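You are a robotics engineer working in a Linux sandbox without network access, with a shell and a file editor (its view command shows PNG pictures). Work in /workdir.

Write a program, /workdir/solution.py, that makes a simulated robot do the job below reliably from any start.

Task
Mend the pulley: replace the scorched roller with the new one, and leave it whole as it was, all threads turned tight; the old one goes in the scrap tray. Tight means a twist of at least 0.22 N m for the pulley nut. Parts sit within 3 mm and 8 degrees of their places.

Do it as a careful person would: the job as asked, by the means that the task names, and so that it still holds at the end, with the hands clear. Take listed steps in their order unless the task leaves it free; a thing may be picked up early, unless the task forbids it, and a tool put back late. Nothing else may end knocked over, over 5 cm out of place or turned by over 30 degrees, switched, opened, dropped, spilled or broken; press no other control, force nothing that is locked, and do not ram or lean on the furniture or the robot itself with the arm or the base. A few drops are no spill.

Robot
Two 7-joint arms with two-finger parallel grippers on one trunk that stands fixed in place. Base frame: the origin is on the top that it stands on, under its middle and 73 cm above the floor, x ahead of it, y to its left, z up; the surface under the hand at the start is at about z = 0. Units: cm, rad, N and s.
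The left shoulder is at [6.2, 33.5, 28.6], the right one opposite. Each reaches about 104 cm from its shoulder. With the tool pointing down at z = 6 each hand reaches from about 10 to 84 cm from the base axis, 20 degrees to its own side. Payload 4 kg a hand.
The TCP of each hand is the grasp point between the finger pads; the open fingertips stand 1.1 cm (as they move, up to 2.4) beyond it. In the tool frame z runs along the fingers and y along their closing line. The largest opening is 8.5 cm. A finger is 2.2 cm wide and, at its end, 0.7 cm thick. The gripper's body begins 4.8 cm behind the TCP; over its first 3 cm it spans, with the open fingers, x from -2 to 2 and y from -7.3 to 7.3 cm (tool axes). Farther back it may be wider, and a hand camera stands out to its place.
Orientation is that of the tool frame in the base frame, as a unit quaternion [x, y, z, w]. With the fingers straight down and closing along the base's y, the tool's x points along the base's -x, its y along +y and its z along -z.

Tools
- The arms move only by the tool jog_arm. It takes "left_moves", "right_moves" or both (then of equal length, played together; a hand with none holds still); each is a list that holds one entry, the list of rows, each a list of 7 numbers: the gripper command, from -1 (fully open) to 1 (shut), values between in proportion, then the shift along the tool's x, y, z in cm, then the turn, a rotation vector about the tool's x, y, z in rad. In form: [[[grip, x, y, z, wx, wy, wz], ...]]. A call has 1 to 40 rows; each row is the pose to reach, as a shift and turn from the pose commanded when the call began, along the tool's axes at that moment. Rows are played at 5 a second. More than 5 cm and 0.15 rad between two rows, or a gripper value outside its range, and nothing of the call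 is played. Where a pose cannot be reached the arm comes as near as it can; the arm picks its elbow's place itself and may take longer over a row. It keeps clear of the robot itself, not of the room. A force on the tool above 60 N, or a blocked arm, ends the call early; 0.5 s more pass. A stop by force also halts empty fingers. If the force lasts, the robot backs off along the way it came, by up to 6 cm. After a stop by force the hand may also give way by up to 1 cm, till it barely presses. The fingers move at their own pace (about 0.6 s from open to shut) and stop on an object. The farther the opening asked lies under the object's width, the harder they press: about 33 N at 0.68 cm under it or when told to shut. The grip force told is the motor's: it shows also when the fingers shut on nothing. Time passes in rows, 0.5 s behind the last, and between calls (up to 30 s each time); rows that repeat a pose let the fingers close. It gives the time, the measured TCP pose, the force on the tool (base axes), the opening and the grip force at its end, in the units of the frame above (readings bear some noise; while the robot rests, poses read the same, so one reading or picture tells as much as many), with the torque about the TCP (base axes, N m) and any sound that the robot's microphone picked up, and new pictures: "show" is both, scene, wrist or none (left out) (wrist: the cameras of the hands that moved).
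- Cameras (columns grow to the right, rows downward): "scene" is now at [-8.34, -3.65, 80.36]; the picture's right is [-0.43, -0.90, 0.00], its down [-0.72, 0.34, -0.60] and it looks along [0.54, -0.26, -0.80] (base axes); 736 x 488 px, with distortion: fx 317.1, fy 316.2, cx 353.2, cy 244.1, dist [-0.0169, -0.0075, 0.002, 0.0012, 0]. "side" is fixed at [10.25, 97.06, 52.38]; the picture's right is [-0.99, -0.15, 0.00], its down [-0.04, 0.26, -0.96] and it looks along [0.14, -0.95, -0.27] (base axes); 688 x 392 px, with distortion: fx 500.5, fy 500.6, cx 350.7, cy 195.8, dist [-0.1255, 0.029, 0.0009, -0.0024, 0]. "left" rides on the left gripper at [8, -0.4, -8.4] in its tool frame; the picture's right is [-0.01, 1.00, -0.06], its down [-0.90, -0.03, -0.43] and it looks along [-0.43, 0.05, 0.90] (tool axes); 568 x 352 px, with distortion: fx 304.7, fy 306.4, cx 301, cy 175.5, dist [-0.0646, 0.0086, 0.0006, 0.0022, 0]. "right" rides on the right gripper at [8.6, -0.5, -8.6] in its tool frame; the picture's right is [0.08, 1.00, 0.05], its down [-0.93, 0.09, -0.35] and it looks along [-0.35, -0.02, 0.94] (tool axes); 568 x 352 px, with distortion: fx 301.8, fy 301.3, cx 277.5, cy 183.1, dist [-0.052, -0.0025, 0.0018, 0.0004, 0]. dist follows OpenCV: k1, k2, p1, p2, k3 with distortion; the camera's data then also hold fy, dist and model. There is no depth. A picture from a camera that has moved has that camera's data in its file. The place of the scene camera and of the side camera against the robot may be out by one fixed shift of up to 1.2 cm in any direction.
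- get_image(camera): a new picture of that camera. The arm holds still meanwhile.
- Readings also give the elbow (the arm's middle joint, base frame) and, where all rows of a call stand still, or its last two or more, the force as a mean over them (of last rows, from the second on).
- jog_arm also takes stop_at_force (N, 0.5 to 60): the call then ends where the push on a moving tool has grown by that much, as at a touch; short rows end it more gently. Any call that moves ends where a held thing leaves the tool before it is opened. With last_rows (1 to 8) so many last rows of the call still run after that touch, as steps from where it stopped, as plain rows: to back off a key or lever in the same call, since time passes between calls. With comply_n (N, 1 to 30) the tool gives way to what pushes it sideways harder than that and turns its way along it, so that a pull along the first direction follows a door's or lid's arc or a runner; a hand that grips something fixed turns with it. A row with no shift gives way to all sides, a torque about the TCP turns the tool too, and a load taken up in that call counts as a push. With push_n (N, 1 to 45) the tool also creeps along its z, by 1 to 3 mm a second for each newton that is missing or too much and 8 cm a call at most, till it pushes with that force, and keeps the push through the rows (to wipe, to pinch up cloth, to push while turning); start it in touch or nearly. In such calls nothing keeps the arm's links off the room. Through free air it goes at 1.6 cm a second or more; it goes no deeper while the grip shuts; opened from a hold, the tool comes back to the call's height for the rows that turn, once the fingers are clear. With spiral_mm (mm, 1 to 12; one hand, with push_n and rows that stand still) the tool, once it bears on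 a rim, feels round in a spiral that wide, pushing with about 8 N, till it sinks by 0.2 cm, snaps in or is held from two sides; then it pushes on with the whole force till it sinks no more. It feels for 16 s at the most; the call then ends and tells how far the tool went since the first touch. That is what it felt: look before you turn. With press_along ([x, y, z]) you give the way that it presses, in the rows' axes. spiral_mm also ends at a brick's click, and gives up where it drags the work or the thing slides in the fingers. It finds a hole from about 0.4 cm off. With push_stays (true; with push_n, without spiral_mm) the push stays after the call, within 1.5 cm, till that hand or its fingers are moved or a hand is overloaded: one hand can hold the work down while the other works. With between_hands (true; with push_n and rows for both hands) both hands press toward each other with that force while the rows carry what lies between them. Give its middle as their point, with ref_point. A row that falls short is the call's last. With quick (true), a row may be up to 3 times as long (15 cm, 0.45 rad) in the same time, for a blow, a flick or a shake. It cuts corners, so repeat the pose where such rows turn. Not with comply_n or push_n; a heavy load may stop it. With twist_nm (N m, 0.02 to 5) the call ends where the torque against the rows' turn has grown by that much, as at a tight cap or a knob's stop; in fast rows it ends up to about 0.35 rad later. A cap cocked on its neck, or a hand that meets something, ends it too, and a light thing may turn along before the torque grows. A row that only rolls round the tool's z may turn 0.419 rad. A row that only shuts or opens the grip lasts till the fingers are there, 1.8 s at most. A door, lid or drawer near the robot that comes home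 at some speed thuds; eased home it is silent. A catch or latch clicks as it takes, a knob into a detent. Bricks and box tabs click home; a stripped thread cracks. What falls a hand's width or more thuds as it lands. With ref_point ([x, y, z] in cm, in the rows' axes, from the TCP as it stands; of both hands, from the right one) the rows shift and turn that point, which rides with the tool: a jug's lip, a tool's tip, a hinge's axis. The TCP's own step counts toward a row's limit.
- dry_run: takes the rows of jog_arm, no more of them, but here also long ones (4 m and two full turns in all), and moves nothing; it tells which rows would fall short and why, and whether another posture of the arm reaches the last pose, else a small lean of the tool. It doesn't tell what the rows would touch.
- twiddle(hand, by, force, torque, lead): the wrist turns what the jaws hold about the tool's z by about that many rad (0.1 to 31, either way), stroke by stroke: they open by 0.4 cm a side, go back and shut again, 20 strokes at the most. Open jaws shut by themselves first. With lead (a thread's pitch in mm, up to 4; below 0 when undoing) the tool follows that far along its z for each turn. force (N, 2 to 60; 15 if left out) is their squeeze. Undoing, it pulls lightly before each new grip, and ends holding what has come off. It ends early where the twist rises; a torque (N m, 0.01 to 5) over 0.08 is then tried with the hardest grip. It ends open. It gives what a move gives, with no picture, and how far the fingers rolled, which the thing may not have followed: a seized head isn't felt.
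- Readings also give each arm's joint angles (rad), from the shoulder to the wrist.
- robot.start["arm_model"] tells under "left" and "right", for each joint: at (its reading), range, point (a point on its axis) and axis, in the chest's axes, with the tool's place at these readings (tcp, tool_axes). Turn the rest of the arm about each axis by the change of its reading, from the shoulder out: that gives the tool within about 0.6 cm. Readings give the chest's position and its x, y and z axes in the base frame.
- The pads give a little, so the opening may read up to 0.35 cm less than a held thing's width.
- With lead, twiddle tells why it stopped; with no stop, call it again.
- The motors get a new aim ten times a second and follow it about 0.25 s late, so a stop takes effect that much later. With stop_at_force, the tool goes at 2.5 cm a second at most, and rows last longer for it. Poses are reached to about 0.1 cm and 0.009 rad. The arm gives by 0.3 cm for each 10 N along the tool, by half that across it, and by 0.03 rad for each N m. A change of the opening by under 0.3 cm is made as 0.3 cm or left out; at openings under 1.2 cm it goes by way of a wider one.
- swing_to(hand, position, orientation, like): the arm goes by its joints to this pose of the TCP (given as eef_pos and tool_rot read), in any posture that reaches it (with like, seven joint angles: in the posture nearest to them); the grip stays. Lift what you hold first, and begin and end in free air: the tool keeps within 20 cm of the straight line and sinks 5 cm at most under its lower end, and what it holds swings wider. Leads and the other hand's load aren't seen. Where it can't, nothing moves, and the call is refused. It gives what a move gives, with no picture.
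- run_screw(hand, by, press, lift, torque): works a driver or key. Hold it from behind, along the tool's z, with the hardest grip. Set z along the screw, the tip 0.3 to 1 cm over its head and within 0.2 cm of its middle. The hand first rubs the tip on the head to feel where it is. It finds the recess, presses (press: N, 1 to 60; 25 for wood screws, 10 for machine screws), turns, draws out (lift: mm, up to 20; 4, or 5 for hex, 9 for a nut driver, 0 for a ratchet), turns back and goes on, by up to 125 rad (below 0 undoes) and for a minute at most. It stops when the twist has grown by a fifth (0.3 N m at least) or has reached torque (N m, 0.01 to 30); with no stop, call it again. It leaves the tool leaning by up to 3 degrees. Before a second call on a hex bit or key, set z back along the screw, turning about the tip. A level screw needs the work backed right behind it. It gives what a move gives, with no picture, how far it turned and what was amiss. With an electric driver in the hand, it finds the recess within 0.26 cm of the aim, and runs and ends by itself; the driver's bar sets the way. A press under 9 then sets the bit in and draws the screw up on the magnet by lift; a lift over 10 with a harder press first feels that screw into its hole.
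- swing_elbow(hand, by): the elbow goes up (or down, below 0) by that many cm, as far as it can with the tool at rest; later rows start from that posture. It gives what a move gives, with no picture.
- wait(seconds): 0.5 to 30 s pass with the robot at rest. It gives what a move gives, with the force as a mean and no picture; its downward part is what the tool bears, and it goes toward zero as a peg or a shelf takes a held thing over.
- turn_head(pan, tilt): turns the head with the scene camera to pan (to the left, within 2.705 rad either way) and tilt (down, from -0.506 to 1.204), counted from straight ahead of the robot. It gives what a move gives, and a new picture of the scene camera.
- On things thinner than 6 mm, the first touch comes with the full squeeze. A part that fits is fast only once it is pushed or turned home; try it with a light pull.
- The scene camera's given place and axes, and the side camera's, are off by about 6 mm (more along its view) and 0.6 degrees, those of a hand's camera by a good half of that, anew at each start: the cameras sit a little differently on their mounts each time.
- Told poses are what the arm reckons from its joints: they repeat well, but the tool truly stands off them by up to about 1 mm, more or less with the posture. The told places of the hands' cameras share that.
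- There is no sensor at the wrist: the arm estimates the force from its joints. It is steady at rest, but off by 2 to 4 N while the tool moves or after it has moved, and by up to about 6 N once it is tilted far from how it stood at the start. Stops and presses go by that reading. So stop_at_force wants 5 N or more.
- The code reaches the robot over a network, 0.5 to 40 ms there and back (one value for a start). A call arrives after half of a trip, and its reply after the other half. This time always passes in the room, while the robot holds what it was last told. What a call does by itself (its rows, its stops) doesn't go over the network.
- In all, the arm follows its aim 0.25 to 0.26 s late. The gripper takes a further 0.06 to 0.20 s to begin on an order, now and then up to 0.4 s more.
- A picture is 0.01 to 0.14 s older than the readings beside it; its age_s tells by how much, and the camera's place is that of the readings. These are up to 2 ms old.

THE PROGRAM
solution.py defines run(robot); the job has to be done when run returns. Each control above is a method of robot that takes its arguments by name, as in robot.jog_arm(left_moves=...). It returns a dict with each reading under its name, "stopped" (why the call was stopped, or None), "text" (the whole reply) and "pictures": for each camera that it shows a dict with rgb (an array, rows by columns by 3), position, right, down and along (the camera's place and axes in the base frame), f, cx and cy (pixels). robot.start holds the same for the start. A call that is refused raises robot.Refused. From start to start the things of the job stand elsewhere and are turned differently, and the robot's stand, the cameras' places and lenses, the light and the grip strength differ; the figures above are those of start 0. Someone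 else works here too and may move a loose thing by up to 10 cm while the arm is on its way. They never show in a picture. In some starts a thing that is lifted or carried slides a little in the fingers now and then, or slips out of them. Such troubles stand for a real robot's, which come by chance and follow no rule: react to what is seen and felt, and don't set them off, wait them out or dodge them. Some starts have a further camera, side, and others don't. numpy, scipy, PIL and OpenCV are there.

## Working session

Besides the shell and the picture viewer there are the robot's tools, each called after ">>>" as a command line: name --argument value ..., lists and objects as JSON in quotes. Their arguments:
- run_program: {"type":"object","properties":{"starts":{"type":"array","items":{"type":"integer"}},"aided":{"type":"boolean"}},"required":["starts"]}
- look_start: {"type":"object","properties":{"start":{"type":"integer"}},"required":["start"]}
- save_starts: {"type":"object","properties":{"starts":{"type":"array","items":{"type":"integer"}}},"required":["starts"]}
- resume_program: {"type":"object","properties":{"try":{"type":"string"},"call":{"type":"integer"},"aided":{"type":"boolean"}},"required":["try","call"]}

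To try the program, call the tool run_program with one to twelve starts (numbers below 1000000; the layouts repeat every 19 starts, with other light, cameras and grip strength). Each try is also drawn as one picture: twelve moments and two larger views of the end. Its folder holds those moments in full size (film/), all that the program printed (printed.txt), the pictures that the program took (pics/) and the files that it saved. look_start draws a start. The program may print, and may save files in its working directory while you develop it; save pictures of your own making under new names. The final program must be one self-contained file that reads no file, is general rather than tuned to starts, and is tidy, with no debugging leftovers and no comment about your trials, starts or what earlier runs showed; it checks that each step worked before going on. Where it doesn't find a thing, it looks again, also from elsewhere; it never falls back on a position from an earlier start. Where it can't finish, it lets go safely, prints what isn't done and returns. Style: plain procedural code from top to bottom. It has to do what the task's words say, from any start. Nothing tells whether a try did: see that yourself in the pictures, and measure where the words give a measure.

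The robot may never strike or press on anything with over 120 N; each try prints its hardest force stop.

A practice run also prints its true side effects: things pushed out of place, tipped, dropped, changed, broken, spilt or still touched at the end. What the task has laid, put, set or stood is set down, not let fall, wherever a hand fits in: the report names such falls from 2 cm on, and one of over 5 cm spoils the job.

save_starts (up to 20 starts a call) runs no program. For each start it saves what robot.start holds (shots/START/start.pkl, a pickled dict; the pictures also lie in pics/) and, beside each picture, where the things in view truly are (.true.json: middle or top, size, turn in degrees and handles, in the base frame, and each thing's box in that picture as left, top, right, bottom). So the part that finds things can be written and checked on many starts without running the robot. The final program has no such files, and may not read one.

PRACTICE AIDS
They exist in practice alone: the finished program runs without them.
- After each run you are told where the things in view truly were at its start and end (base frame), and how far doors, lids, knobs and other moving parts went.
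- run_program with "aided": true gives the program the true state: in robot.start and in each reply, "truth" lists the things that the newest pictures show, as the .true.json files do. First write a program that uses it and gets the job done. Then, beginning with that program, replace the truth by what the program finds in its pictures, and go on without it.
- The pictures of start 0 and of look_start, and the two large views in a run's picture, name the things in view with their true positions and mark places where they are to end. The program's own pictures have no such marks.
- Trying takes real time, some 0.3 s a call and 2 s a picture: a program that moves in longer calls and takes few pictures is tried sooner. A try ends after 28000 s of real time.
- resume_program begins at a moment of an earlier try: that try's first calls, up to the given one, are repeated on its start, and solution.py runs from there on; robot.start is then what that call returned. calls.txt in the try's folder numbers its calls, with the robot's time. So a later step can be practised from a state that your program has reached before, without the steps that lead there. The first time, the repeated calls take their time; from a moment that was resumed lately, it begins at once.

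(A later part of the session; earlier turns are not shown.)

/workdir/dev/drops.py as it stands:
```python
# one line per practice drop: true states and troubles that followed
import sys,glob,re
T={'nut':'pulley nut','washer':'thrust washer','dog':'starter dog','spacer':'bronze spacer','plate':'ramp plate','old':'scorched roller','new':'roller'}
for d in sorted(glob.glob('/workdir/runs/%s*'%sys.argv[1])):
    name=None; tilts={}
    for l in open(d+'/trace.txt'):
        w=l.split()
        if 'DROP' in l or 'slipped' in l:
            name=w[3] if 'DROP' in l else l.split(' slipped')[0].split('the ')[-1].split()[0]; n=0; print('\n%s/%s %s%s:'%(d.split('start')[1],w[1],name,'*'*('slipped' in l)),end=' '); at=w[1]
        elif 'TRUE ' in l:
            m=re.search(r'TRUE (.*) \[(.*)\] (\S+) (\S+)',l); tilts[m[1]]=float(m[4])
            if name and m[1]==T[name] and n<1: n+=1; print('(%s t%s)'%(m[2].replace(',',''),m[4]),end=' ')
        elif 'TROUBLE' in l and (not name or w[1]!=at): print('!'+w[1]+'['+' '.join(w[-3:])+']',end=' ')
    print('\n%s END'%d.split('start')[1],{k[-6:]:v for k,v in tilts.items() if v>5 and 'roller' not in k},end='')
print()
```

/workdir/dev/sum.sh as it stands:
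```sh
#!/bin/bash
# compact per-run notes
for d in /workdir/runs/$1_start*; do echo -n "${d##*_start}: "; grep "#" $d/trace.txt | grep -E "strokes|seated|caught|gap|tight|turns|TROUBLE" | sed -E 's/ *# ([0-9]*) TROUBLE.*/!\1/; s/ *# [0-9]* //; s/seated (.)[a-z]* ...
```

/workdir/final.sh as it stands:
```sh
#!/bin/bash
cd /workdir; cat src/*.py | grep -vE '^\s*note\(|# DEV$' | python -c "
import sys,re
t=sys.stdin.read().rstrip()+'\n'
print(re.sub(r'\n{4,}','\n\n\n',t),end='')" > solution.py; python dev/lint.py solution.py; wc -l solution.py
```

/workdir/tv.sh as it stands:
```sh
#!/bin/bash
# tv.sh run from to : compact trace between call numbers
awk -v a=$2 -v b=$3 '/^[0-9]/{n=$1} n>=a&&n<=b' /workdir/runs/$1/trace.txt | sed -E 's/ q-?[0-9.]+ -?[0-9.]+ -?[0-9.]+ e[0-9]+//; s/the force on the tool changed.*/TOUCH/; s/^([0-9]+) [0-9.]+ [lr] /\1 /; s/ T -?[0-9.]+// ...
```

>>> run_program --starts '[129,130,131,132,133,134,135,136,137,138,139,140]' --aided true

```text
start 129: the program ran to its end; ended at 535 s after 430 calls; force stops 0; side effects: none; picture: runs/041_start129/film.png
truly, at the start (base frame, cm): roller middle [36.2, -6.0, 6.9], turned -102.0 degrees; roller middle [31.1, -23.2, 2.2], turned 18.0 degrees; roller middle [33.4, -3.5, 6.9], turned -162.0 degrees; ramp plate middle [36.9, -2.3, 9.0], turned -102.0 degrees; starter dog middle [37.0, -2.3, 11.4], turned -102.0 degrees; bronze spacer middle [37.0, -2.3, 10.4], turned -102.0 degrees; thrust washer middle [37.0, -2.3, 12.1], turned -102.0 degrees; pulley nut middle [37.0, -2.3, 13.2], turned -54.0 degrees; scrap tray top [40.1, -17.6, 1.5], turned -21.0 degrees; pulley leaflet middle [61.7, -5.8, 12.8], turned -100.0 degrees; scrap tray middle [40.1, -17.6, 2.3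], turned -21.0 degrees; sliding sheave middle [37.0, -2.3, 7.6], turned -102.0 degrees; pulley board middle [36.1, -1.5, 0.7], turned -100.0 degrees
truly, at the end (base frame, cm): roller middle [36.3, -6.1, 6.9], turned -101.0 degrees; roller middle [40.7, -1.1, 6.9], turned 18.0 degrees; roller middle [33.4, -3.5, 6.9], turned -161.0 degrees; ramp plate middle [37.0, -2.2, 9.0], turned -101.0 degrees; starter dog middle [37.1, -2.3, 11.4], turned -101.0 degrees; bronze spacer middle [37.1, -2.3, 10.4], turned -101.0 degrees; thrust washer middle [37.1, -2.3, 12.1], turned -100.0 degrees; pulley nut middle [37.1, -2.3, 13.0], turned 102.0 degrees; scorched roller middle [40.1, -17.6, 2.6], turned 45.0 degrees; scrap tray top [40.2, -17.6, 1.5], turned -21.0 degrees
The nut is tightened with about 0.57 N m.
The pulley is mended.
real 800 s, cpu 7

start 130: the program ran to its end; ended at 558 s after 449 calls; force stops 0; side effects: none; picture: runs/041_start130/film.png
truly, at the start (base frame, cm): roller middle [33.4, -7.1, 2.1], turned 99.0 degrees; roller middle [36.4, 7.0, 6.3], turned 88.0 degrees; roller middle [33.4, 5.4, 6.3], turned 148.0 degrees; ramp plate middle [36.3, 3.6, 8.3], turned -92.0 degrees; starter dog middle [36.3, 3.6, 10.5], turned -92.0 degrees; bronze spacer middle [36.3, 3.6, 9.6], turned -92.0 degrees; thrust washer middle [36.3, 3.6, 11.2], turned -92.0 degrees; pulley nut middle [36.3, 3.6, 12.0], turned 38.0 degrees; scrap tray top [40.5, -15.8, 1.5], turned 120.0 degrees; brake cleaner can middle [55.9, -34.3, 10.1], turned 100.0 degrees; scrap tray middle [40.5, -15.8, 2.3], turned 120.0 degrees; pulley leaflet middle [62.5, 2.2, 12.4], turned -91.0 degrees; sliding sheave middle [36.3, 3.6, 7.0], turned -92.0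 degrees; pulley board middle [36.3, 3.6, 0.6], turned -92.0 degrees
truly, at the end (base frame, cm): roller middle [36.6, 6.9, 6.4], turned 88.0 degrees; roller middle [33.5, 5.3, 6.4], turned 148.0 degrees; ramp plate middle [36.4, 3.5, 8.3], turned -92.0 degrees; starter dog middle [36.5, 3.5, 10.5], turned -92.0 degrees; bronze spacer middle [36.4, 3.5, 9.6], turned -92.0 degrees; thrust washer middle [36.5, 3.5, 11.2], turned -94.0 degrees; pulley nut middle [36.5, 3.5, 12.0], turned -111.0 degrees; scorched roller middle [40.6, -15.9, 2.5], turned 30.0 degrees; scrap tray top [40.6, -15.9, 1.5], turned 120.0 degrees; yellow t-shirt middle [39.3, 52.0, 3.4], its own corners (two of the hem, then the upper outer ends) [[31.2, 52.7, 0.0], [38.9, 54.3, 0.0], [40.6, 42.1, 0.0], [33.4, 59.5, 0.1]], the middle of its top edge [48.3, 46.5, 0.0], 17% lying open
The nut is tightened with about 0.74 N m.
The pulley is mended.
real 805 s, cpu 7

start 131: the program ran to its end; ended at 620 s after 472 calls; force stops 0; side effects: none; picture: runs/041_start131/film.png
truly, at the start (base frame, cm): roller middle [21.9, -7.3, 1.3], turned 1.0 degrees; ramp plate middle [21.0, 5.9, 7.9], turned -73.0 degrees; starter dog middle [21.1, 5.9, 10.3], turned -73.0 degrees; bronze spacer middle [21.1, 5.9, 9.3], turned -73.0 degrees; thrust washer middle [21.1, 5.9, 11.0], turned -73.0 degrees; pulley nut middle [21.1, 5.9, 12.0], turned -87.0 degrees; scrap tray top [32.2, -14.7, 0.6], turned -20.0 degrees; brake cleaner can middle [42.0, 41.8, 9.4], turned 55.0 degrees; pulley leaflet middle [46.9, 8.8, 12.0], turned -77.0 degrees; scrap tray middle [32.2, -14.7, 1.4], turned -20.0 degrees; sliding sheave middle [21.1, 5.9, 6.5], turned -73.0 degrees; pulley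 board middle [21.6, 3.2, -0.2], turned -77.0 degrees
truly, at the end (base frame, cm): roller middle [24.8, 5.1, 5.9], turned -13.0 degrees; ramp plate middle [21.1, 5.9, 7.9], turned -74.0 degrees; starter dog middle [21.2, 5.9, 10.3], turned -76.0 degrees; bronze spacer middle [21.1, 5.9, 9.3], turned -74.0 degrees; thrust washer middle [21.1, 5.9, 11.0], turned -75.0 degrees; pulley nut middle [21.1, 5.9, 11.9], turned -67.0 degrees; scorched roller middle [32.1, -14.6, 1.7], turned -30.0 degrees; scrap tray top [32.2, -14.7, 0.6], turned -20.0 degrees; brake cleaner can middle [42.0, 41.8, 9.4], turned 55.0 degrees
The nut is tightened with about 0.90 N m.
The pulley is mended.
real 913 s, cpu 8

start 132: the program ran to its end; ended at 551 s after 414 calls; force stops 0; side effects: none; picture: runs/041_start132/film.png
truly, at the start (base frame, cm): roller middle [27.8, -11.8, 1.9], turned -4.0 degrees; roller middle [32.5, -0.7, 6.6], turned -28.0 degrees; ramp plate middle [29.1, 1.0, 8.7], turned -88.0 degrees; starter dog middle [29.2, 1.0, 11.0], turned -88.0 degrees; bronze spacer middle [29.2, 1.0, 10.0], turned -88.0 degrees; thrust washer middle [29.2, 1.0, 11.8], turned -88.0 degrees; pulley nut middle [29.2, 1.0, 12.6], turned -88.0 degrees; scorched roller middle [29.3, -2.7, 6.6], turned -88.0 degrees; scrap tray top [36.0, -16.8, 1.3], turned 92.0 degrees; fork oil bottle middle [31.0, -39.9, 10.6], turned -31.0 degrees; sliding sheave middle [29.2, 1.0, 7.3], turned -88.0 degrees; scrap tray middle [36.0, -16.8, 2.1], turned 92.0 degrees; pulley leaflet middle [54.8, 0.4, 12.3], turned -88.0 degrees; pulley board middle [28.2, -1.0, 0.4], turned -88.0 degrees
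truly, at the end (base frame, cm): roller middle [29.6, -2.8, 6.6], turned -88.0 degrees; roller middle [32.7, -0.7, 6.6], turned -28.0 degrees; ramp plate middle [29.5, 1.1, 8.7], turned -88.0 degrees; starter dog middle [29.6, 1.1, 11.0], turned -90.0 degrees; bronze spacer middle [29.5, 1.1, 10.0], turned -85.0 degrees; thrust washer middle [29.5, 1.1, 11.7], turned -88.0 degrees; pulley nut middle [29.5, 1.0, 12.6], turned 179.0 degrees; scorched roller middle [36.1, -17.0, 2.4], turned -90.0 degrees; scrap tray top [36.1, -16.9, 1.3], turned 92.0 degrees; fork oil bottle middle [31.0, -39.9, 10.6], turned -31.0 degrees; yellow t-shirt middle [27.7, 47.5, 3.2], its own corners (two of the hem, then the upper outer ends) [[19.6, 47.6, -0.2], [27.2, 49.7, -0.2], [29.7, 37.7, -0.2], [21.4, 54.6, 0.0]], the middle of its top edge [37.1, 42.6, -0.2], 17% lying open
The nut is tightened with about 0.79 N m.
The pulley is mended.
real 793 s, cpu 7

start 133: the program ran to its end; ended at 559 s after 441 calls; force stops 0; side effects: none; picture: runs/041_start133/film.png
truly, at the start (base frame, cm): roller middle [30.6, -7.6, 6.8], turned -41.0 degrees; roller middle [23.6, -17.2, 2.2], turned -143.0 degrees; ramp plate middle [27.6, -5.2, 8.9], turned -101.0 degrees; starter dog middle [27.7, -5.2, 11.2], turned -101.0 degrees; bronze spacer middle [27.7, -5.2, 10.2], turned -101.0 degrees; thrust washer middle [27.7, -5.2, 11.9], turned -101.0 degrees; pulley nut middle [27.7, -5.2, 12.8], turned -101.0 degrees; scrap tray top [31.1, -21.8, 1.6], turned 75.0 degrees; pulley leaflet middle [51.9, -13.2, 12.7], turned -99.0 degrees; fork oil bottle middle [61.0, 21.3, 10.9], turned 62.0 degrees; sliding sheave middle [27.7, -5.2, 7.5], turned -101.0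 degrees; scrap tray middle [31.1, -21.8, 2.4], turned 75.0 degrees; pulley board middle [27.7, -5.2, 0.8], turned -101.0 degrees
truly, at the end (base frame, cm): roller middle [30.6, -7.7, 6.8], turned -41.0 degrees; roller middle [28.4, -1.6, 6.8], turned -101.0 degrees; ramp plate middle [27.8, -5.2, 8.9], turned -101.0 degrees; starter dog middle [27.8, -5.2, 11.2], turned -107.0 degrees; bronze spacer middle [27.8, -5.2, 10.2], turned -103.0 degrees; thrust washer middle [27.8, -5.2, 11.9], turned -102.0 degrees; pulley nut middle [27.8, -5.2, 12.8], turned 90.0 degrees; scorched roller middle [31.2, -21.8, 2.6], turned 75.0 degrees; scrap tray top [31.2, -21.9, 1.6], turned 75.0 degrees
The nut is tightened with about 0.55 N m.
The pulley is mended.
real 848 s, cpu 7

start 134: the program ran to its end; ended at 589 s after 494 calls; force stops 0; side effects: none; picture: runs/041_start134/film.png
truly, at the start (base frame, cm): roller middle [33.3, -1.9, 1.2], turned 102.0 degrees; roller middle [30.3, 17.8, 5.2], turned -139.0 degrees; ramp plate middle [32.8, 20.0, 7.1], turned -79.0 degrees; starter dog middle [32.9, 20.0, 9.2], turned -79.0 degrees; bronze spacer middle [32.9, 20.0, 8.3], turned -79.0 degrees; thrust washer middle [32.9, 20.0, 9.8], turned -79.0 degrees; pulley nut middle [32.9, 20.0, 10.6], turned 135.0 degrees; scorched roller middle [33.5, 16.8, 5.2], turned -79.0 degrees; scrap tray top [42.0, -0.3, 0.6], turned 12.0 degrees; scrap tray middle [42.0, -0.3, 1.4], turned 12.0 degrees; yellow t-shirt middle [24.8, 67.9, 2.6], its own corners (two of the hem, then the upper outer ends) [[16.8, 66.8, -0.7], [23.9, 70.0, -0.8], [28.3, 58.6, -0.8], [17.5, 73.9, -0.6]], the middle of its top edge [34.9, 64.5, -0.7], 17% lying open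; sliding sheave middle [32.9, 20.0, 5.8], turned -79.0 degrees; pulley board middle [32.9, 20.0, -0.2], turned -79.0 degrees; pulley leaflet middle [57.6, 24.2, 11.5], turned -80.0 degrees
truly, at the end (base frame, cm): roller middle [33.6, 16.8, 5.2], turned 101.0 degrees; roller middle [30.4, 17.8, 5.2], turned -139.0 degrees; ramp plate middle [33.0, 20.0, 7.1], turned -79.0 degrees; starter dog middle [33.0, 20.0, 9.1], turned -79.0 degrees; bronze spacer middle [33.0, 20.0, 8.3], turned -78.0 degrees; thrust washer middle [33.0, 20.0, 9.8], turned -40.0 degrees; pulley nut middle [33.0, 20.0, 10.6], turned -64.0 degrees; scorched roller middle [42.1, -0.3, 1.5], turned -90.0 degrees; scrap tray top [42.1, -0.3, 0.6], turned 12.0 degrees; yellow t-shirt middle [24.8, 67.9, 2.6], its own corners (two of the hem, then the upper outer ends) [[16.8, 66.8, -0.7], [23.9, 70.0, -0.8], [28.3, 58.6, -0.8], [17.5, 73.9, -0.6]], the middle of its top edge [34.9, 64.5, -0.7], 17% lying open
Trouble while trying to put the washer on: the fingers did not close on the washer.
The nut is tightened with about 0.65 N m.
The pulley is mended.
real 866 s, cpu 11

start 135: the program ran to its end; ended at 491 s after 417 calls; force stops 0; side effects: va spacer on the floor; picture: runs/041_start135/film.png
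truly, at the start (base frame, cm): roller middle [26.5, -0.3, 5.8], turned -75.0 degrees; roller middle [36.5, 7.9, 1.7], turned 28.0 degrees; roller middle [23.3, 0.7, 5.8], turned -135.0 degrees; ramp plate middle [25.6, 3.1, 7.7], turned -75.0 degrees; starter dog middle [25.6, 3.1, 9.8], turned -75.0 degrees; bronze spacer middle [25.6, 3.1, 8.9], turned -75.0 degrees; thrust washer middle [25.6, 3.1, 10.5], turned -75.0 degrees; pulley nut middle [25.6, 3.1, 11.3], turned -75.0 degrees; scrap tray top [34.3, -9.7, 1.1], turned 102.0 degrees; pulley leaflet middle [50.6, 3.5, 12.2], turned -79.0 degrees; scrap tray middle [34.3, -9.7, 1.9], turned 102.0 degrees; sliding sheave middle [25.6, 3.1, 6.4], turned -75.0 degrees; pulley board middle [24.5, 4.0, 0.3], turned -81.0 degrees
truly, at the end (base frame, cm): roller middle [26.5, -0.3, 5.8], turned -75.0 degrees; roller middle [28.9, 2.1, 5.8], turned -15.0 degrees; roller middle [23.2, 0.6, 5.8], turned -135.0 degrees; ramp plate middle [25.5, 2.9, 7.7], turned -75.0 degrees; starter dog middle [31.6, -29.9, -0.1], turned -91.0 degrees; bronze spacer middle [76.3, -60.6, -73.1], turned -11.0 degrees; thrust washer middle [27.7, -24.4, -0.3], turned -94.0 degrees; pulley nut middle [34.2, -23.4, 0.0], turned 180.0 degrees; scorched roller middle [34.2, -9.6, 2.1], turned -60.0 degrees; scrap tray top [34.2, -9.7, 1.1], turned 102.0 degrees; yellow t-shirt middle [18.5, 52.2, 3.0], its own corners (two of the hem, then the upper outer ends) [[10.5, 51.4, -0.4], [17.7, 54.4, -0.4], [21.6, 42.7, -0.4], [11.4, 58.5, -0.2]], the middle of its top edge [28.4, 48.4, -0.4], 17% lying open
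Trouble while trying to put the spacer on: the fingers did not close on the spacer.
Trouble while trying to put the spacer on: the spacer slipped out of the fingers.
Trouble while trying to put the spacer on: the spacer is nowhere to be seen.
Trouble while trying to put the spacer on: the spacer is nowhere to be seen.
Trouble while trying to put the spacer on: the spacer is nowhere to be seen.
Trouble while trying to put the spacer on: the spacer is nowhere to be seen.
The pulley is not mended. Not done: put the spacer on, and all that follows.
real 651 s, cpu 47

start 136: the program ran to its end; ended at 633 s after 494 calls; force stops 0; side effects: none; picture: runs/041_start136/film.png
truly, at the start (base frame, cm): roller middle [37.3, -2.3, 6.5], turned -93.0 degrees; roller middle [33.2, -15.9, 1.8], turned 111.0 degrees; roller middle [33.9, -0.3, 6.5], turned -153.0 degrees; ramp plate middle [37.4, 1.5, 8.7], turned -93.0 degrees; starter dog middle [37.5, 1.5, 11.1], turned -93.0 degrees; bronze spacer middle [37.5, 1.5, 10.1], turned -93.0 degrees; thrust washer middle [37.5, 1.5, 11.8], turned -93.0 degrees; pulley nut middle [37.4, 1.5, 12.9], turned -166.0 degrees; scrap tray top [42.0, -13.4, 1.1], turned 2.0 degrees; scrap tray middle [42.0, -13.4, 1.8], turned 2.0 degrees; sliding sheave middle [37.4, 1.5, 7.2], turned -93.0 degrees; pulley board middle [37.4, 1.5, 0.2], turned -93.0 degrees; pulley leaflet middle [63.6, 2.1, 11.9], turned -91.0 degrees
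truly, at the end (base frame, cm): roller middle [37.3, -2.3, 6.5], turned -93.0 degrees; roller middle [34.3, 3.6, 6.5], turned 147.0 degrees; roller middle [34.0, -0.3, 6.5], turned -153.0 degrees; ramp plate middle [37.5, 1.5, 8.7], turned -93.0 degrees; starter dog middle [37.6, 1.5, 11.1], turned -92.0 degrees; bronze spacer middle [37.6, 1.4, 10.1], turned -14.0 degrees; thrust washer middle [37.6, 1.5, 11.8], turned -95.0 degrees; pulley nut middle [37.5, 1.5, 12.7], turned -62.0 degrees; scorched roller middle [41.8, -13.3, 2.2], turned 135.0 degrees; scrap tray top [42.0, -13.5, 1.1], turned 2.0 degrees; yellow t-shirt middle [41.1, 49.9, 3.0], its own corners (two of the hem, then the upper outer ends) [[33.1, 50.8, -0.4], [40.8, 52.2, -0.4], [42.3, 40.0, -0.5], [35.4, 57.5, -0.3]], the middle of its top edge [50.1, 44.2, -0.4], 17% lying open
Trouble while trying to put the spacer on: the fingers did not close on the spacer.
The nut is tightened with about 0.53 N m.
The pulley is mended.
real 944 s, cpu 13

start 137: the program ran to its end; ended at 564 s after 470 calls; force stops 0; side effects: none; picture: runs/041_start137/film.png
truly, at the start (base frame, cm): roller middle [22.4, -13.1, 1.5], turned -94.0 degrees; roller middle [28.2, -0.5, 5.8], turned -156.0 degrees; ramp plate middle [31.1, 0.9, 7.7], turned -96.0 degrees; starter dog middle [31.2, 0.9, 9.8], turned -96.0 degrees; bronze spacer middle [31.2, 0.9, 8.9], turned -96.0 degrees; thrust washer middle [31.2, 0.9, 10.4], turned -96.0 degrees; pulley nut middle [31.2, 0.9, 11.2], turned -96.0 degrees; scorched roller middle [30.8, -2.5, 5.8], turned -96.0 degrees; scrap tray top [35.1, -17.5, 1.2], turned 133.0 degrees; heat paint can middle [56.0, -39.6, 9.8], turned 105.0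 degrees; welding rod box middle [41.2, -41.0, 8.3], turned 119.0 degrees; scrap tray middle [35.1, -17.5, 2.0], turned 133.0 degrees; sliding sheave middle [31.2, 0.9, 6.4], turned -96.0 degrees; pulley leaflet middle [57.0, -1.8, 12.7], turned -96.0 degrees; pulley board middle [31.2, 0.9, 0.4], turned -96.0 degrees; degreaser spray middle [59.6, 35.1, 13.1], turned -170.0 degrees
truly, at the end (base frame, cm): roller middle [30.8, -2.4, 5.8], turned 84.0 degrees; roller middle [28.2, -0.5, 5.8], turned -156.0 degrees; ramp plate middle [31.1, 0.8, 7.7], turned -97.0 degrees; starter dog middle [31.2, 0.8, 9.8], turned -99.0 degrees; bronze spacer middle [31.2, 0.7, 8.9], turned -99.0 degrees; thrust washer middle [31.2, 0.8, 10.4], turned -100.0 degrees; pulley nut middle [31.2, 0.8, 11.2], turned 92.0 degrees; scorched roller middle [35.2, -17.7, 2.1], turned -105.0 degrees; scrap tray top [35.2, -17.5, 1.2], turned 133.0 degrees; welding rod box middle [41.2, -41.0, 8.3], turned 119.0 degrees; yellow t-shirt middle [37.5, 49.0, 3.1], its own corners (two of the hem, then the upper outer ends) [[29.6, 50.3, -0.3], [37.3, 51.3, -0.3], [38.1, 39.0, -0.3], [32.3, 56.9, -0.1]], the middle of its top edge [46.2, 42.8, -0.3], 17% lying open
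Trouble while trying to take the plate off: the plate slipped out of the fingers.
The nut is tightened with about 0.75 N m.
The pulley is mended.
real 833 s, cpu 8

start 138: the program ran to its end; ended at 544 s after 443 calls; force stops 0; side effects: none; picture: runs/041_start138/film.png
truly, at the start (base frame, cm): roller middle [35.7, -10.7, 6.0], turned -78.0 degrees; roller middle [28.5, -24.3, 1.6], turned 101.0 degrees; roller middle [32.3, -9.6, 6.0], turned -138.0 degrees; ramp plate middle [34.9, -7.3, 8.0], turned -78.0 degrees; starter dog middle [35.0, -7.2, 10.3], turned -78.0 degrees; bronze spacer middle [35.0, -7.2, 9.3], turned -78.0 degrees; thrust washer middle [35.0, -7.2, 11.0], turned -78.0 degrees; pulley nut middle [35.0, -7.2, 11.8], turned -78.0 degrees; scrap tray top [38.9, -22.5, 1.0], turned 117.0 degrees; welding rod box middle [35.4, -45.2, 8.1], turned 179.0 degrees; heat paint can middle [62.2, 24.7, 9.6], turned 46.0 degrees; scrap tray middle [38.9, -22.5, 1.7], turned 117.0 degrees; pulley leaflet middle [59.4, -8.5, 12.5], turned -95.0 degrees; sliding sheave middle [35.0, -7.2, 6.7], turned -78.0 degrees; pulley board middle [33.5, -7.5, 0.1], turned -96.0 degrees; yellow t-shirt middle [40.2, 40.6, 2.9], its own corners (two of the hem, then the upper outer ends) [[32.3, 41.9, -0.5], [40.0, 42.9, -0.5], [40.8, 30.6, -0.5], [35.0, 48.5, -0.3]], the middle of its top edge [48.8, 34.3, -0.5], 17% lying open
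truly, at the end (base frame, cm): roller middle [35.8, -10.8, 6.0], turned -78.0 degrees; roller middle [31.5, -6.3, 6.0], turned 162.0 degrees; roller middle [32.4, -9.7, 6.0], turned -138.0 degrees; ramp plate middle [34.9, -7.4, 8.0], turned -78.0 degrees; starter dog middle [35.0, -7.3, 10.2], turned -78.0 degrees; bronze spacer middle [35.0, -7.4, 9.3], turned -78.0 degrees; thrust washer middle [35.1, -7.4, 10.9], turned -80.0 degrees; pulley nut middle [35.0, -7.3, 11.8], turned 150.0 degrees; scorched roller middle [38.9, -22.5, 2.0], turned 120.0 degrees; scrap tray top [38.9, -22.6, 1.0], turned 117.0 degrees; welding rod box middle [35.4, -45.2, 8.1], turned 179.0 degrees
The nut is tightened with about 0.70 N m.
The pulley is mended.
real 808 s, cpu 6

start 139: the program ran to its end; ended at 566 s after 450 calls; force stops 0; side effects: none; picture: runs/041_start139/film.png
truly, at the start (base frame, cm): roller middle [26.2, -7.8, 6.3], turned -54.0 degrees; roller middle [32.7, -14.2, 2.0], turned 5.0 degrees; roller middle [25.6, -1.6, 6.3], turned 66.0 degrees; ramp plate middle [24.0, -4.9, 8.3], turned -114.0 degrees; starter dog middle [24.1, -4.9, 10.5], turned -114.0 degrees; bronze spacer middle [24.1, -4.9, 9.6], turned -114.0 degrees; thrust washer middle [24.1, -4.9, 11.2], turned -114.0 degrees; pulley nut middle [24.1, -4.9, 12.0], turned -114.0 degrees; scrap tray top [23.1, -26.1, 1.4], turned 140.0 degrees; degreaser spray middle [36.0, -52.7, 13.2], turned -45.0 degrees; pulley leaflet middle [47.9, -10.2, 12.2], turned -101.0 degrees; sliding sheave middle [24.1, -4.9, 7.0], turned -114.0 degrees; pulley board middle [23.3, -4.1, 0.5], turned -102.0 degrees; scrap tray middle [23.1, -26.1, 2.1], turned 140.0 degrees
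truly, at the end (base frame, cm): roller middle [27.5, -4.9, 6.3], turned 6.0 degrees; roller middle [25.5, -1.9, 6.3], turned 66.0 degrees; ramp plate middle [23.9, -5.1, 8.3], turned -114.0 degrees; starter dog middle [23.9, -5.2, 10.5], turned -112.0 degrees; bronze spacer middle [24.0, -5.2, 9.6], turned -114.0 degrees; thrust washer middle [23.9, -5.2, 11.2], turned -114.0 degrees; pulley nut middle [24.0, -5.2, 12.0], turned 117.0 degrees; scorched roller middle [23.1, -26.2, 2.4], turned 90.0 degrees; scrap tray top [23.1, -26.2, 1.4], turned 140.0 degrees; degreaser spray middle [36.0, -52.7, 13.2], turned -45.0 degrees
The nut is tightened with about 0.38 N m.
The pulley is mended.
real 918 s, cpu 7

start 140: the program ran to its end; ended at 685 s after 582 calls; force stops 0; side effects: none; picture: runs/041_start140/film.png
truly, at the start (base frame, cm): roller middle [30.6, -16.4, 1.4], turned -25.0 degrees; roller middle [34.4, 2.9, 5.6], turned 84.0 degrees; roller middle [31.2, 1.5, 5.6], turned 144.0 degrees; ramp plate middle [34.0, -0.6, 7.5], turned -96.0 degrees; starter dog middle [34.0, -0.6, 9.7], turned -96.0 degrees; bronze spacer middle [34.0, -0.6, 8.8], turned -96.0 degrees; thrust washer middle [34.0, -0.6, 10.4], turned -96.0 degrees; pulley nut middle [34.0, -0.6, 11.2], turned 50.0 degrees; scrap tray top [38.9, -19.6, 0.8], turned -18.0 degrees; scrap tray middle [38.9, -19.6, 1.6], turned -18.0 degrees; sliding sheave middle [34.0, -0.6, 6.2], turned -96.0 degrees; degreaser spray middle [32.1, -44.9, 12.8], turned -158.0 degrees; pulley leaflet middle [59.3, -4.7, 11.6], turned -89.0 degrees; pulley board middle [33.4, -2.4, 0.0], turned -91.0 degrees
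truly, at the end (base frame, cm): roller middle [36.9, -2.7, 5.6], turned -36.0 degrees; roller middle [34.4, 2.8, 5.6], turned 84.0 degrees; roller middle [31.3, 1.3, 5.6], turned 144.0 degrees; ramp plate middle [34.0, -0.6, 7.5], turned -97.0 degrees; starter dog middle [34.0, -0.7, 9.7], turned -7.0 degrees; bronze spacer middle [34.1, -0.7, 8.8], turned -99.0 degrees; thrust washer middle [34.0, -0.6, 10.4], turned -100.0 degrees; pulley nut middle [34.0, -0.7, 11.2], turned 134.0 degrees; scorched roller middle [38.9, -19.8, 1.8], turned -45.0 degrees; scrap tray top [38.9, -19.7, 0.8], turned -18.0 degrees; degreaser spray middle [32.1, -44.9, 12.8], turned -158.0 degrees; yellow t-shirt middle [35.6, 46.1, 2.8], its own corners (two of the hem, then the upper outer ends) [[27.6, 46.7, -0.6], [35.2, 48.3, -0.6], [37.1, 36.2, -0.6], [29.7, 53.5, -0.4]], the middle of its top edge [44.8, 40.6, -0.6], 17% lying open
Trouble while trying to put the plate on: the plate slipped out of the fingers.
Trouble while trying to put the dog on: the fingers did not close on the dog.
The nut is tightened with about 0.58 N m.
The pulley is mended.
real 1024 s, cpu 12
```

```bash
cd /workdir; python dev/drops.py 041 | grep -v "END {}" | cut -c1-200; n=$(grep "TROUBLE.*slipped" runs/041_start135/trace.txt | awk '{print $2}'); ./tv.sh 041_start135 $((n-8)) $((n+6)); for s in 137 140; do n=$(grep "TROUBLE.*slipped" runs/041_start$s/trace.txt | awk '{print $2}'); ./tv.sh 041_start$s $((n-1)) $((n+1)); done; dev/sum.sh 041 | grep ^139
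```

```text
131 END {' plate': 90.0}
135/274 spacer*: (48.1 39.6 0.6 t90) !308[to be seen] !342[to be seen] !376[to be seen] !410[to be seen] 
137/142 plate*: (31.1 0.8 14.7 t0) 
140/227 plate*: (40.6 14.2 1.2 t0) !311[on the dog] 
267 travel<straddle [38.32 37.41 1.45] -120.1 F 1.5 -1.2 -0.4 w 3.37 0  
268 feel_down<straddle [38.33 37.38 -0.60] -120.1 F 1.4 -1.7 0.7 w 3.32 0 TOUCH
269 feel_down<straddle [38.32 37.38 -0.60] -120.1 F 0.8 -2.1 5.3 w 3.37 1  
270 straddle<pick_up [38.30 37.38 -0.39] -120.1 F 1.9 -0.7 -0.9 w 3.32 0  
271 jaws<grip [38.31 37.38 -0.38] -120.1 F 1.8 -0.7 -0.9 w 2.24 27  
274 travel<set_down [38.29 37.35 14.21] -120.0 F 0.7 -1.9 -1.4 w 1.92 0 the held thing left the tool; the commanded pose i 
   # 274 TROUBLE put the spacer on the spacer slipped out of the fingers
275 PIC p275_attempt.pkl
      TRUE bronze spacer [48.1, 39.6, 0.6] 178.0 90
277 travel<grip_on_shaft [25.64 2.93 12.99] 63.2 F 0.6 -2.5 -1.5 w 3.32 0  heard: thud, thud, thud
278 reach_down<grip_on_shaft [25.66 3.03 8.62] 63.3 F 1.5 -1.9 0.4 w 3.32 0  
279 jaws<grip [25.66 3.03 8.62] 63.3 F 1.3 -2.1 0.4 w 1.92 0  
280 jaws<grip [25.66 3.03 8.61] 63.3 F 1.3 -2.0 0.4 w 2.72 0  
141 jaws<grip [31.19 0.84 7.52] 67.9 F -1.6 -1.2 2.0 w 3.12 28  
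142 take_off<attempt [31.24 0.86 11.97] 67.8 F -2.4 -0.9 0.8 w 2.48 0 the held thing left the tool; the commanded pose i 
   # 142 TROUBLE take the plate off the plate slipped out of the fingers
143 PIC p143_attempt.pkl
227 travel<put_on [40.42 14.37 11.49] 120.0 F -0.7 -0.6 -0.7 w 2.95 0 the held thing left the tool; the commanded pose i 
   # 227 TROUBLE put the plate on the plate slipped out of the fingers
228 PIC p228_attempt.pkl
      TRUE ramp plate [40.6, 14.2, 1.2] -49.0 0
139: strokes 9 r0.00 p-0.15 s-0.12 d-0.16 w-0.08 n0.01 caught 1 g 0.62 tight 0.38 0.02 g -0.00 swings 1
```

```bash
cd /workdir && grep "TRUE.* plate" runs/041_start131/trace.txt | tail -3; grep "TRUE.* plate" runs/041_start131/trace.txt | grep -v ramp | head -1; n=$(grep "# .* tight" runs/041_start139/trace.txt | awk '{print $2}'); awk -v a=$((n-20)) -v b=$n '/^[0-9]/{n=$1} n>=a&&n<=b' runs/041_start139/trace.txt | sed -E 's/ q-?[0-9.]+ -?[0-9.]+ -?[0-9.]+ e[0-9]+//; s/^([0-9]+) [0-9.]+ [lr] /\1 /' | cut -c1-120
```

```text
      TRUE ramp plate [21.0, 6.0, 14.6] -73.0 0
      TRUE ramp plate [21.0, 6.0, 7.9] -74.0 0
      TRUE friction plate [20.0, 51.7, -11.9] -77.0 90
      TRUE friction plate [20.0, 51.7, -11.9] -77.0 90
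418 roll<tighten_stroke [23.92 -5.17 12.08] -144.6 F -0.8 3.1 8.4 T -0.01 w 1.88 30  
419 roll<tighten_stroke [23.91 -5.17 12.08] -154.9 F -2.5 2.9 10.1 T 0.06 w 1.88 31  
420 roll<tighten_stroke [23.91 -5.17 12.08] -164.8 F -2.9 2.7 9.1 T 0.13 w 1.88 30  
421 roll<tighten_stroke [23.92 -5.16 12.07] -174.7 F -1.8 2.5 10.7 T 0.07 w 1.88 30  
422 roll<tighten_stroke [23.92 -5.16 12.05] 175.2 F -0.1 2.7 10.1 T 0.16 w 1.88 30  
423 roll<tighten_stroke [23.92 -5.16 12.05] 165.2 F -1.6 2.9 9.8 T 0.18 w 1.88 30  
424 roll<tighten_stroke [23.93 -5.15 12.05] 155.0 F -0.1 1.7 10.1 T 0.07 w 1.88 30  
425 roll<tighten_stroke [23.93 -5.14 12.03] 145.3 F -1.4 1.6 8.9 T 0.09 w 1.88 30  
426 roll<tighten_stroke [23.94 -5.14 12.03] 135.1 F -2.0 3.7 9.4 T 0.05 w 1.88 30  
427 roll<tighten_stroke [23.95 -5.13 12.03] 125.2 F -1.3 3.7 10.9 T 0.11 w 1.88 30  
428 roll<tighten_stroke [23.96 -5.13 12.02] 115.2 F -2.0 2.2 9.4 T 0.02 w 1.88 30  
429 roll<tighten_stroke [23.97 -5.13 12.02] 105.2 F -1.1 3.2 8.7 T 0.13 w 1.88 30  
430 roll<tighten_stroke [23.98 -5.14 12.02] 95.4 F 0.7 1.7 8.7 T 0.11 w 1.88 30  
431 roll<tighten_stroke [23.97 -5.14 12.01] 85.2 F -0.8 1.9 7.8 T 0.12 w 1.88 30  
432 roll<tighten_stroke [23.99 -5.15 12.01] 75.3 F -0.4 1.8 10.4 T 0.25 w 1.88 30  
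433 roll<tighten_stroke [23.99 -5.16 12.00] 65.6 F 0.0 0.9 7.8 T 0.32 w 1.88 30  
434 roll<tighten_stroke [24.00 -5.19 11.99] 56.2 F 0.0 0.3 8.9 T 0.59 w 1.91 31  
435 PIC p435_pulley_turn_tighten_stroke.pkl
      TRUE ramp plate [23.9, -5.1, 8.3] -114.0 0
      TRUE bronze spacer [24.0, -5.2, 9.6] -114.0 0
      TRUE pulley nut [24.0, -5.2, 12.0] 119.0 0
      TRUE sliding sheave [24.0, -5.2, 7.0] -114.0 0
   # 435 turn 0.03 0.49
436 roll<tighten_stroke [23.95 -5.27 11.96] 46.2 F -1.0 -0.4 6.9 T 0.44 w 2.05 36  
437 tighten_nut<attempt [23.95 -5.27 11.96] 45.8 F 1.3 -3.6 0.6 T 0.41 w 2.05 36  
438 jaws<let_go [23.84 -5.18 12.07] 45.0 F -0.4 -1.0 0.7 T 0.02 w 3.23 0  
   # 438 tight 0.38 0.02
```

```bash
cd /workdir && rm -rf best/src_041; cp -r src best/src_041; ./final.sh; cat src/20_cam.py; sed -n 1,143p src/30_find.py; grep -nE "DEV|note\(|pickle|open\(|truth" solution.py; awk 'length>122' solution.py | wc -l
```

```text
unused: []
1576 solution.py
# ---------------------------------------------------------------- pictures

def picture():
    shot = job.robot.get_image(camera=job.arm.name)["pictures"][job.arm.name]
    return dict(shot, fix=job.arm.camera_fix, pose=measured())


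def camera_pose(shot):
    """The camera's place and axes, corrected by the shift and turn found for its mount."""
    axes = np.array([shot["right"], shot["down"], shot["along"]], float)
    fix = shot.get("fix", np.zeros(6))
    return shot["position"] + fix[:3] @ axes, Rotation.from_rotvec(fix[3:]).as_matrix() @ axes


def project(shot, points):
    place, axes = camera_pose(shot)
    local = (np.asarray(points, float) - place) @ axes.T
    depth = np.maximum(local[..., 2], 1e-2)
    x, y = local[..., 0] / depth, local[..., 1] / depth
    k1, k2, p1, p2, k3 = shot.get("dist", np.zeros(5))
    r2 = np.minimum(x * x + y * y, 3.0)
    gain = 1 + r2 * (k1 + r2 * (k2 + r2 * k3)) + 2 * (p1 * np.clip(y, -2, 2) + p2 * np.clip(x, -2, 2))
    return np.stack([shot["f"] * (x * gain + p2 * r2) + shot["cx"],
                     shot.get("fy", shot["f"]) * (y * gain + p1 * r2) + shot["cy"]], -1)


def along_sight(shot, points, z):
    """Where the camera's lines of sight through the points meet the level z."""
    place = camera_pose(shot)[0]
    rays = np.asarray(points, float) - place
    return place + rays * ((z - place[2]) / rays[..., 2])[..., None]


def colours(shot, points):
    """Colours (0 to 1) seen at a table of points; black outside the picture."""
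    pixels = np.clip(project(shot, points), -9, 9999).astype(np.float32)
    return cv2.remap(shot["rgb"], pixels[..., 0], pixels[..., 1], cv2.INTER_LINEAR).astype(np.float32) / 255


def level(xy, z):
    xy = np.asarray(xy, float)
    return np.concatenate([xy, np.broadcast_to(np.asarray(z, float), xy.shape[:-1])[..., None]], -1)


def grid(centre, z, half, cell):
    steps = np.arange(-int(half / cell), int(half / cell) + 1) * cell
    return level(np.stack(np.meshgrid(steps + centre[0], steps + centre[1], indexing="ij"), -1), z)


def blur(image, sigma):
    return cv2.GaussianBlur(image.astype(np.float32), (0, 0), sigma)


def disc(size):
    return cv2.getStructuringElement(cv2.MORPH_ELLIPSE, (size, size))


def ring_mean(image, cell, inner, outer):
    radius = apart(grid((0, 0), 0, outer + cell, cell), (0, 0))
    ring = ((radius >= inner) & (radius <= outer)).astype(np.float32)
    return cv2.filter2D(image.astype(np.float32), -1, ring / ring.sum(), borderType=cv2.BORDER_CONSTANT)


def peaks(score, points, count, gap):
    """The best places of a score, at least gap apart, as (score, point)."""
    score, found = score.copy(), []
    for _ in range(count):
        index = np.unravel_index(score.argmax(), score.shape)
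        found.append((float(score[index]), points[index].copy()))
        score[apart(points, points[index]) < gap] = -np.inf
    return found


def polish(score, guess, steps):
    """The nearby values with the highest score."""
    simplex = np.asarray(guess, float) + np.vstack([np.zeros(len(steps)), np.diag(steps)])
    options = {"initial_simplex": simplex, "xatol": 0.002, "fatol": 1e-4, "maxfev": 400}
    return minimize(lambda values: -score(values), simplex[0], method="Nelder-Mead", options=options).x


# ---------------------------------------------------------------- finding things in a picture

def at_notches(spin, size, spots=(NOTCH_RADIUS,)):
    """The same spots (outward + 1j * sideways) at each of the plate's three notches, from its middle."""
    turned = size * np.outer(np.exp(1j * (spin + NOTCH_ANGLES)), spots)
    return np.stack([turned.real, turned.imag], -1)


def notch_contrasts(shot, fit, z):
    """How much brighter it is just outside each notch's liner than just inside."""
    offsets = np.array([[-0.24], [-0.14], [-0.06], [0.06], [0.14], [0.24]])
    side = np.linspace(4.8, 5.6, 5) + 1j * (0.8 + offsets)
    outline = np.hstack([4.6 - offsets + 1j * np.linspace(-0.6, 0.6, 7), side, side.conj()])
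    seen = colours(shot, level(fit[:2] + at_notches(*fit[2:], outline), z)).max(-1).reshape(3, 2, 3, -1)
    return ((seen[:, 1].mean(1) - seen[:, 0].mean(1)) / (seen.max((1, 2)) + 0.02)).mean(1)


def fit_plate(shot, near, z, reach, sizes):
    """The plate with its face at height z, by its dark notch liners: (contrast, [x, y, spin, size])."""
    cell, rim = 0.2, 40
    points = grid(near, z, reach + rim * cell, cell)
    light = np.log(blur(colours(shot, points).max(-1), 1) + 0.05)
    count, guesses = len(points) - 2 * rim, []
    for size in sizes:
        for spin in np.arange(0, TURN / 3, 0.04):
            spots = at_notches(spin, size, [4.15, 5.1 - 1.25j, 5.1 + 1.25j, 4.85, 5.1 - 0.5j, 5.1 + 0.5j])
            seen = np.array([[light[i:i + count, j:j + count] for i, j in notch]
                             for notch in rim + np.rint(spots / cell).astype(int)])
            steps = np.minimum(seen[:, :3] - seen[:, 3:], 0.8)
            score = steps.min((0, 1)) + steps.mean((0, 1))
            i, j = np.unravel_index(score.argmax(), score.shape)
            guesses.append((score[i, j], *points[rim + i, rim + j, :2], spin, size))

    def contrast(fit):
        return notch_contrasts(shot, fit, z).mean()

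    guess = max((guess[1:] for guess in sorted(guesses)[-30:]), key=contrast)
    fit = polish(contrast, guess, [0.15, 0.15, 0.03, 0.025])
    return float(notch_contrasts(shot, fit, z).min()), fit


def fit_pulley(views, top=None, scale=None):
    """The pulley's centre, top, turn and scale from several views; also finds the error of the camera's mount."""
    spin = views[0][1][2]
    pixels = [project(shot, level(fit[:2] + at_notches(spin + wrap(fit[2] - spin, TURN / 3), fit[3]), z))
              for shot, fit, z in views]

    def errors(p):
        marks = level(p[:2] + at_notches(p[3], p[4]), p[2] - NOTCH_DEPTH * p[4])
        seen = [(project(dict(view[0], fix=p[5:]), marks) - at).ravel() / 0.5 for view, at in zip(views, pixels)]
        height = (p[2] - PULLEY_HEIGHT * p[4] - 1) / 1.5 if top is None else (p[2] - top) / 0.03
        size = (p[4] - 1) / 0.1 if scale is None else (p[4] - scale) / 0.005
        return np.r_[np.concatenate(seen), height, size, p[5:8] / 0.35, p[8:] / 0.006]

    result = least_squares(errors, np.r_[views[-1][1][:2], PULLEY_HEIGHT + 1, spin, 1.0, np.zeros(6)])
    if np.abs(result.fun).max() > 8:
        raise Failed("the views of the pulley do not agree")
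    job.arm.camera_fix = result.x[5:]
    return result.x[:2], *result.x[2:5]


def tint(image):
    """Colour without brightness: red against green, and blue against green."""
    light = np.log(np.asarray(image) + 0.04)
    return light[..., ::2] - light[..., 1:2]


def opened(mask, size):
    return cv2.morphologyEx(mask.astype(np.uint8), cv2.MORPH_OPEN, disc(size)) > 0


def regions(mask, smallest):
    labels, _ = ndimage.label(mask)
    sizes = np.bincount(labels.ravel())[1:]
    return [labels == 1 + index for index in np.argsort(-sizes) if sizes[index] >= smallest]


def room(mask):
    """For each cell of the bench map, how far it is to the nearest one outside the mask."""
    return ndimage.distance_transform_edt(np.pad(mask, 1))[1:-1, 1:-1] * MAP_CELL


def on_map(layer, places):
    index = np.rint((np.asarray(places)[..., :2] - job.bench.points[0, 0, :2]) / MAP_CELL).astype(int)
    index = np.clip(index, 0, len(layer) - 1)
    return layer[index[..., 0], index[..., 1]]


def board_colour(shot):
    ring = job.centre + np.arange(10.5, 13, 0.5)[:, None, None] * unit(np.arange(0, TURN, 0.05))
    seen = colours(shot, level(ring, job.board)).reshape(-1, 3)
    return np.median(seen[seen.max(1) > 0.15], axis=0)


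def foot_corners(turn, inset=0.0):
    return job.centre + (np.sqrt(2) * FOOT_HALF * job.scale - inset) * unit(turn + np.arange(1, 8, 2) * TURN / 8)


def fit_foot(shot):
    """The corners of the pulley's green foot, which is square with one of the plate's three positions."""
    def redness(turn):
        return tint(colours(shot, level([foot_corners(turn, 1.0)], job.board + FOOT_HEIGHT)))[..., 0].mean()

    return foot_corners(min(job.spin + np.arange(3) * TURN / 3, key=redness))


def fit_tray(shot):
    """The corners of the red tray's rim, or None."""
    points = grid(job.centre, job.board + TRAY_HEIGHT, 45, MAP_CELL)
    image = blur(colours(shot, points), 0.7)
    redness = (tint(image) - tint(job.arm.board_colour)) @ [1, 0.4]
    redness[(image[..., 0] < 0.15) | (image[..., 0] < 1.4 * image[..., 1:].max(-1))] = 0
    found = []
    for limit in (0.25, 0.35, 0.5, 0.65):
        for region in regions(redness > limit, 300):
            body = opened(ndimage.binary_fill_holes(region), 13)
            if body.any():
                box = cv2.minAreaRect(points[body][:, :2].astype(np.float32))
                misfit = np.abs(np.sort(box[1]) - TRAY_SIZE).max()
                gaps = 1 - body.sum() * MAP_CELL ** 2 / np.prod(box[1])
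                if misfit < 2.2 and gaps < 0.15:
                    found.append((misfit + 10 * gaps + apart(box[0], job.centre) / 10, cv2.boxPoints(box)))
    return min(found, key=lambda entry: entry[0])[1].astype(float) if found else None


def inside(corners, points):
    """How far inside a rectangle the points lie."""
    middle, sides = corners.mean(0), np.diff(corners[:3], axis=0)
    lengths = np.linalg.norm(sides, axis=1)
    return (lengths / 2 - np.abs((np.asarray(points)[..., :2] - middle) @ sides.T) / lengths).min(-1)


def in_tray(points):
    return inside(job.tray, points)


def on_sheave(place):
    return apart(place, job.centre) < SHEAVE_RADIUS * job.scale


def seat_places():
    return level(job.centre + SEAT_RADIUS * job.scale * unit(job.spin + np.arange(6) * TURN / 6),
                 job.top - SEAT_DEPTH * job.scale)


2
```

```bash
cd /workdir && grep -n "Dropped" src/*; awk 'length>120 {print FILENAME": "$0}' src/*.py | grep -v "DEV\|note("
```

```text
src/00_head.py:67:class Dropped(Failed):
src/10_motion.py:86:        raise Dropped(f"the {name} slipped out of the fingers")
src/30_find.py:     board = np.any([brown, away < 7] + [area for area in regions(opened(alike, 3), 150) if (area & brown).any()], axis=0)
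src/30_find.py:     ribbed = (inside(bench.board, bench.points) > -0.6) & (offsets @ (job.tray.mean(0) - job.centre) > 0) & (offsets[..., 0] < 3)
src/40_parts.py:                              radius * job.scale / cell * unit(angles), angles) for radius, height, softness in part.edges]
src/50_look.py:     beyond_reach = np.maximum(NEAREST - apart(wrists, (0, 0)), 1.5 * (np.linalg.norm(wrists, axis=1) - FARTHEST)).clip(0)
src/50_look.py:     places = [fit[:2]] * (contrast > 0.2) + [shoulder() + 42 * unit(-np.sign(shoulder()[1]) * a) for a in (0.9, 0.4, 1.2)]
src/55_search.py:     found = [(score, place, 0.0, False) for score, place in (fit_ring(shot, name, near, reach) if name in STACK else [])]
src/55_search.py:         if on_map(job.bench.clear, place) > 0 and reach_margin(place) > -11 and all(apart(place, p) > 2 for p in places):
src/55_search.py:     """Poses that take a roller by its ends, and others that take it anyhow; on end or in the sheave it has only those."""
src/55_search.py:     return ([np.r_[roller.place, roller.yaw + side * TURN / 4, lean] for side in (-1, 1) for lean in (0, -0.2, 0.2, -0.4, 0.4)],
src/60_steps.py:     if reading("grasp_force") < 8 or not narrowest * job.scale - 0.25 < width < (widest or narrowest) * job.scale + 0.22:
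src/60_steps.py:         costs += 0.02 * apart(places, job.centre) + tilt * (job.board - places[:, 2] + (name in STACK) * crowding(before))
```

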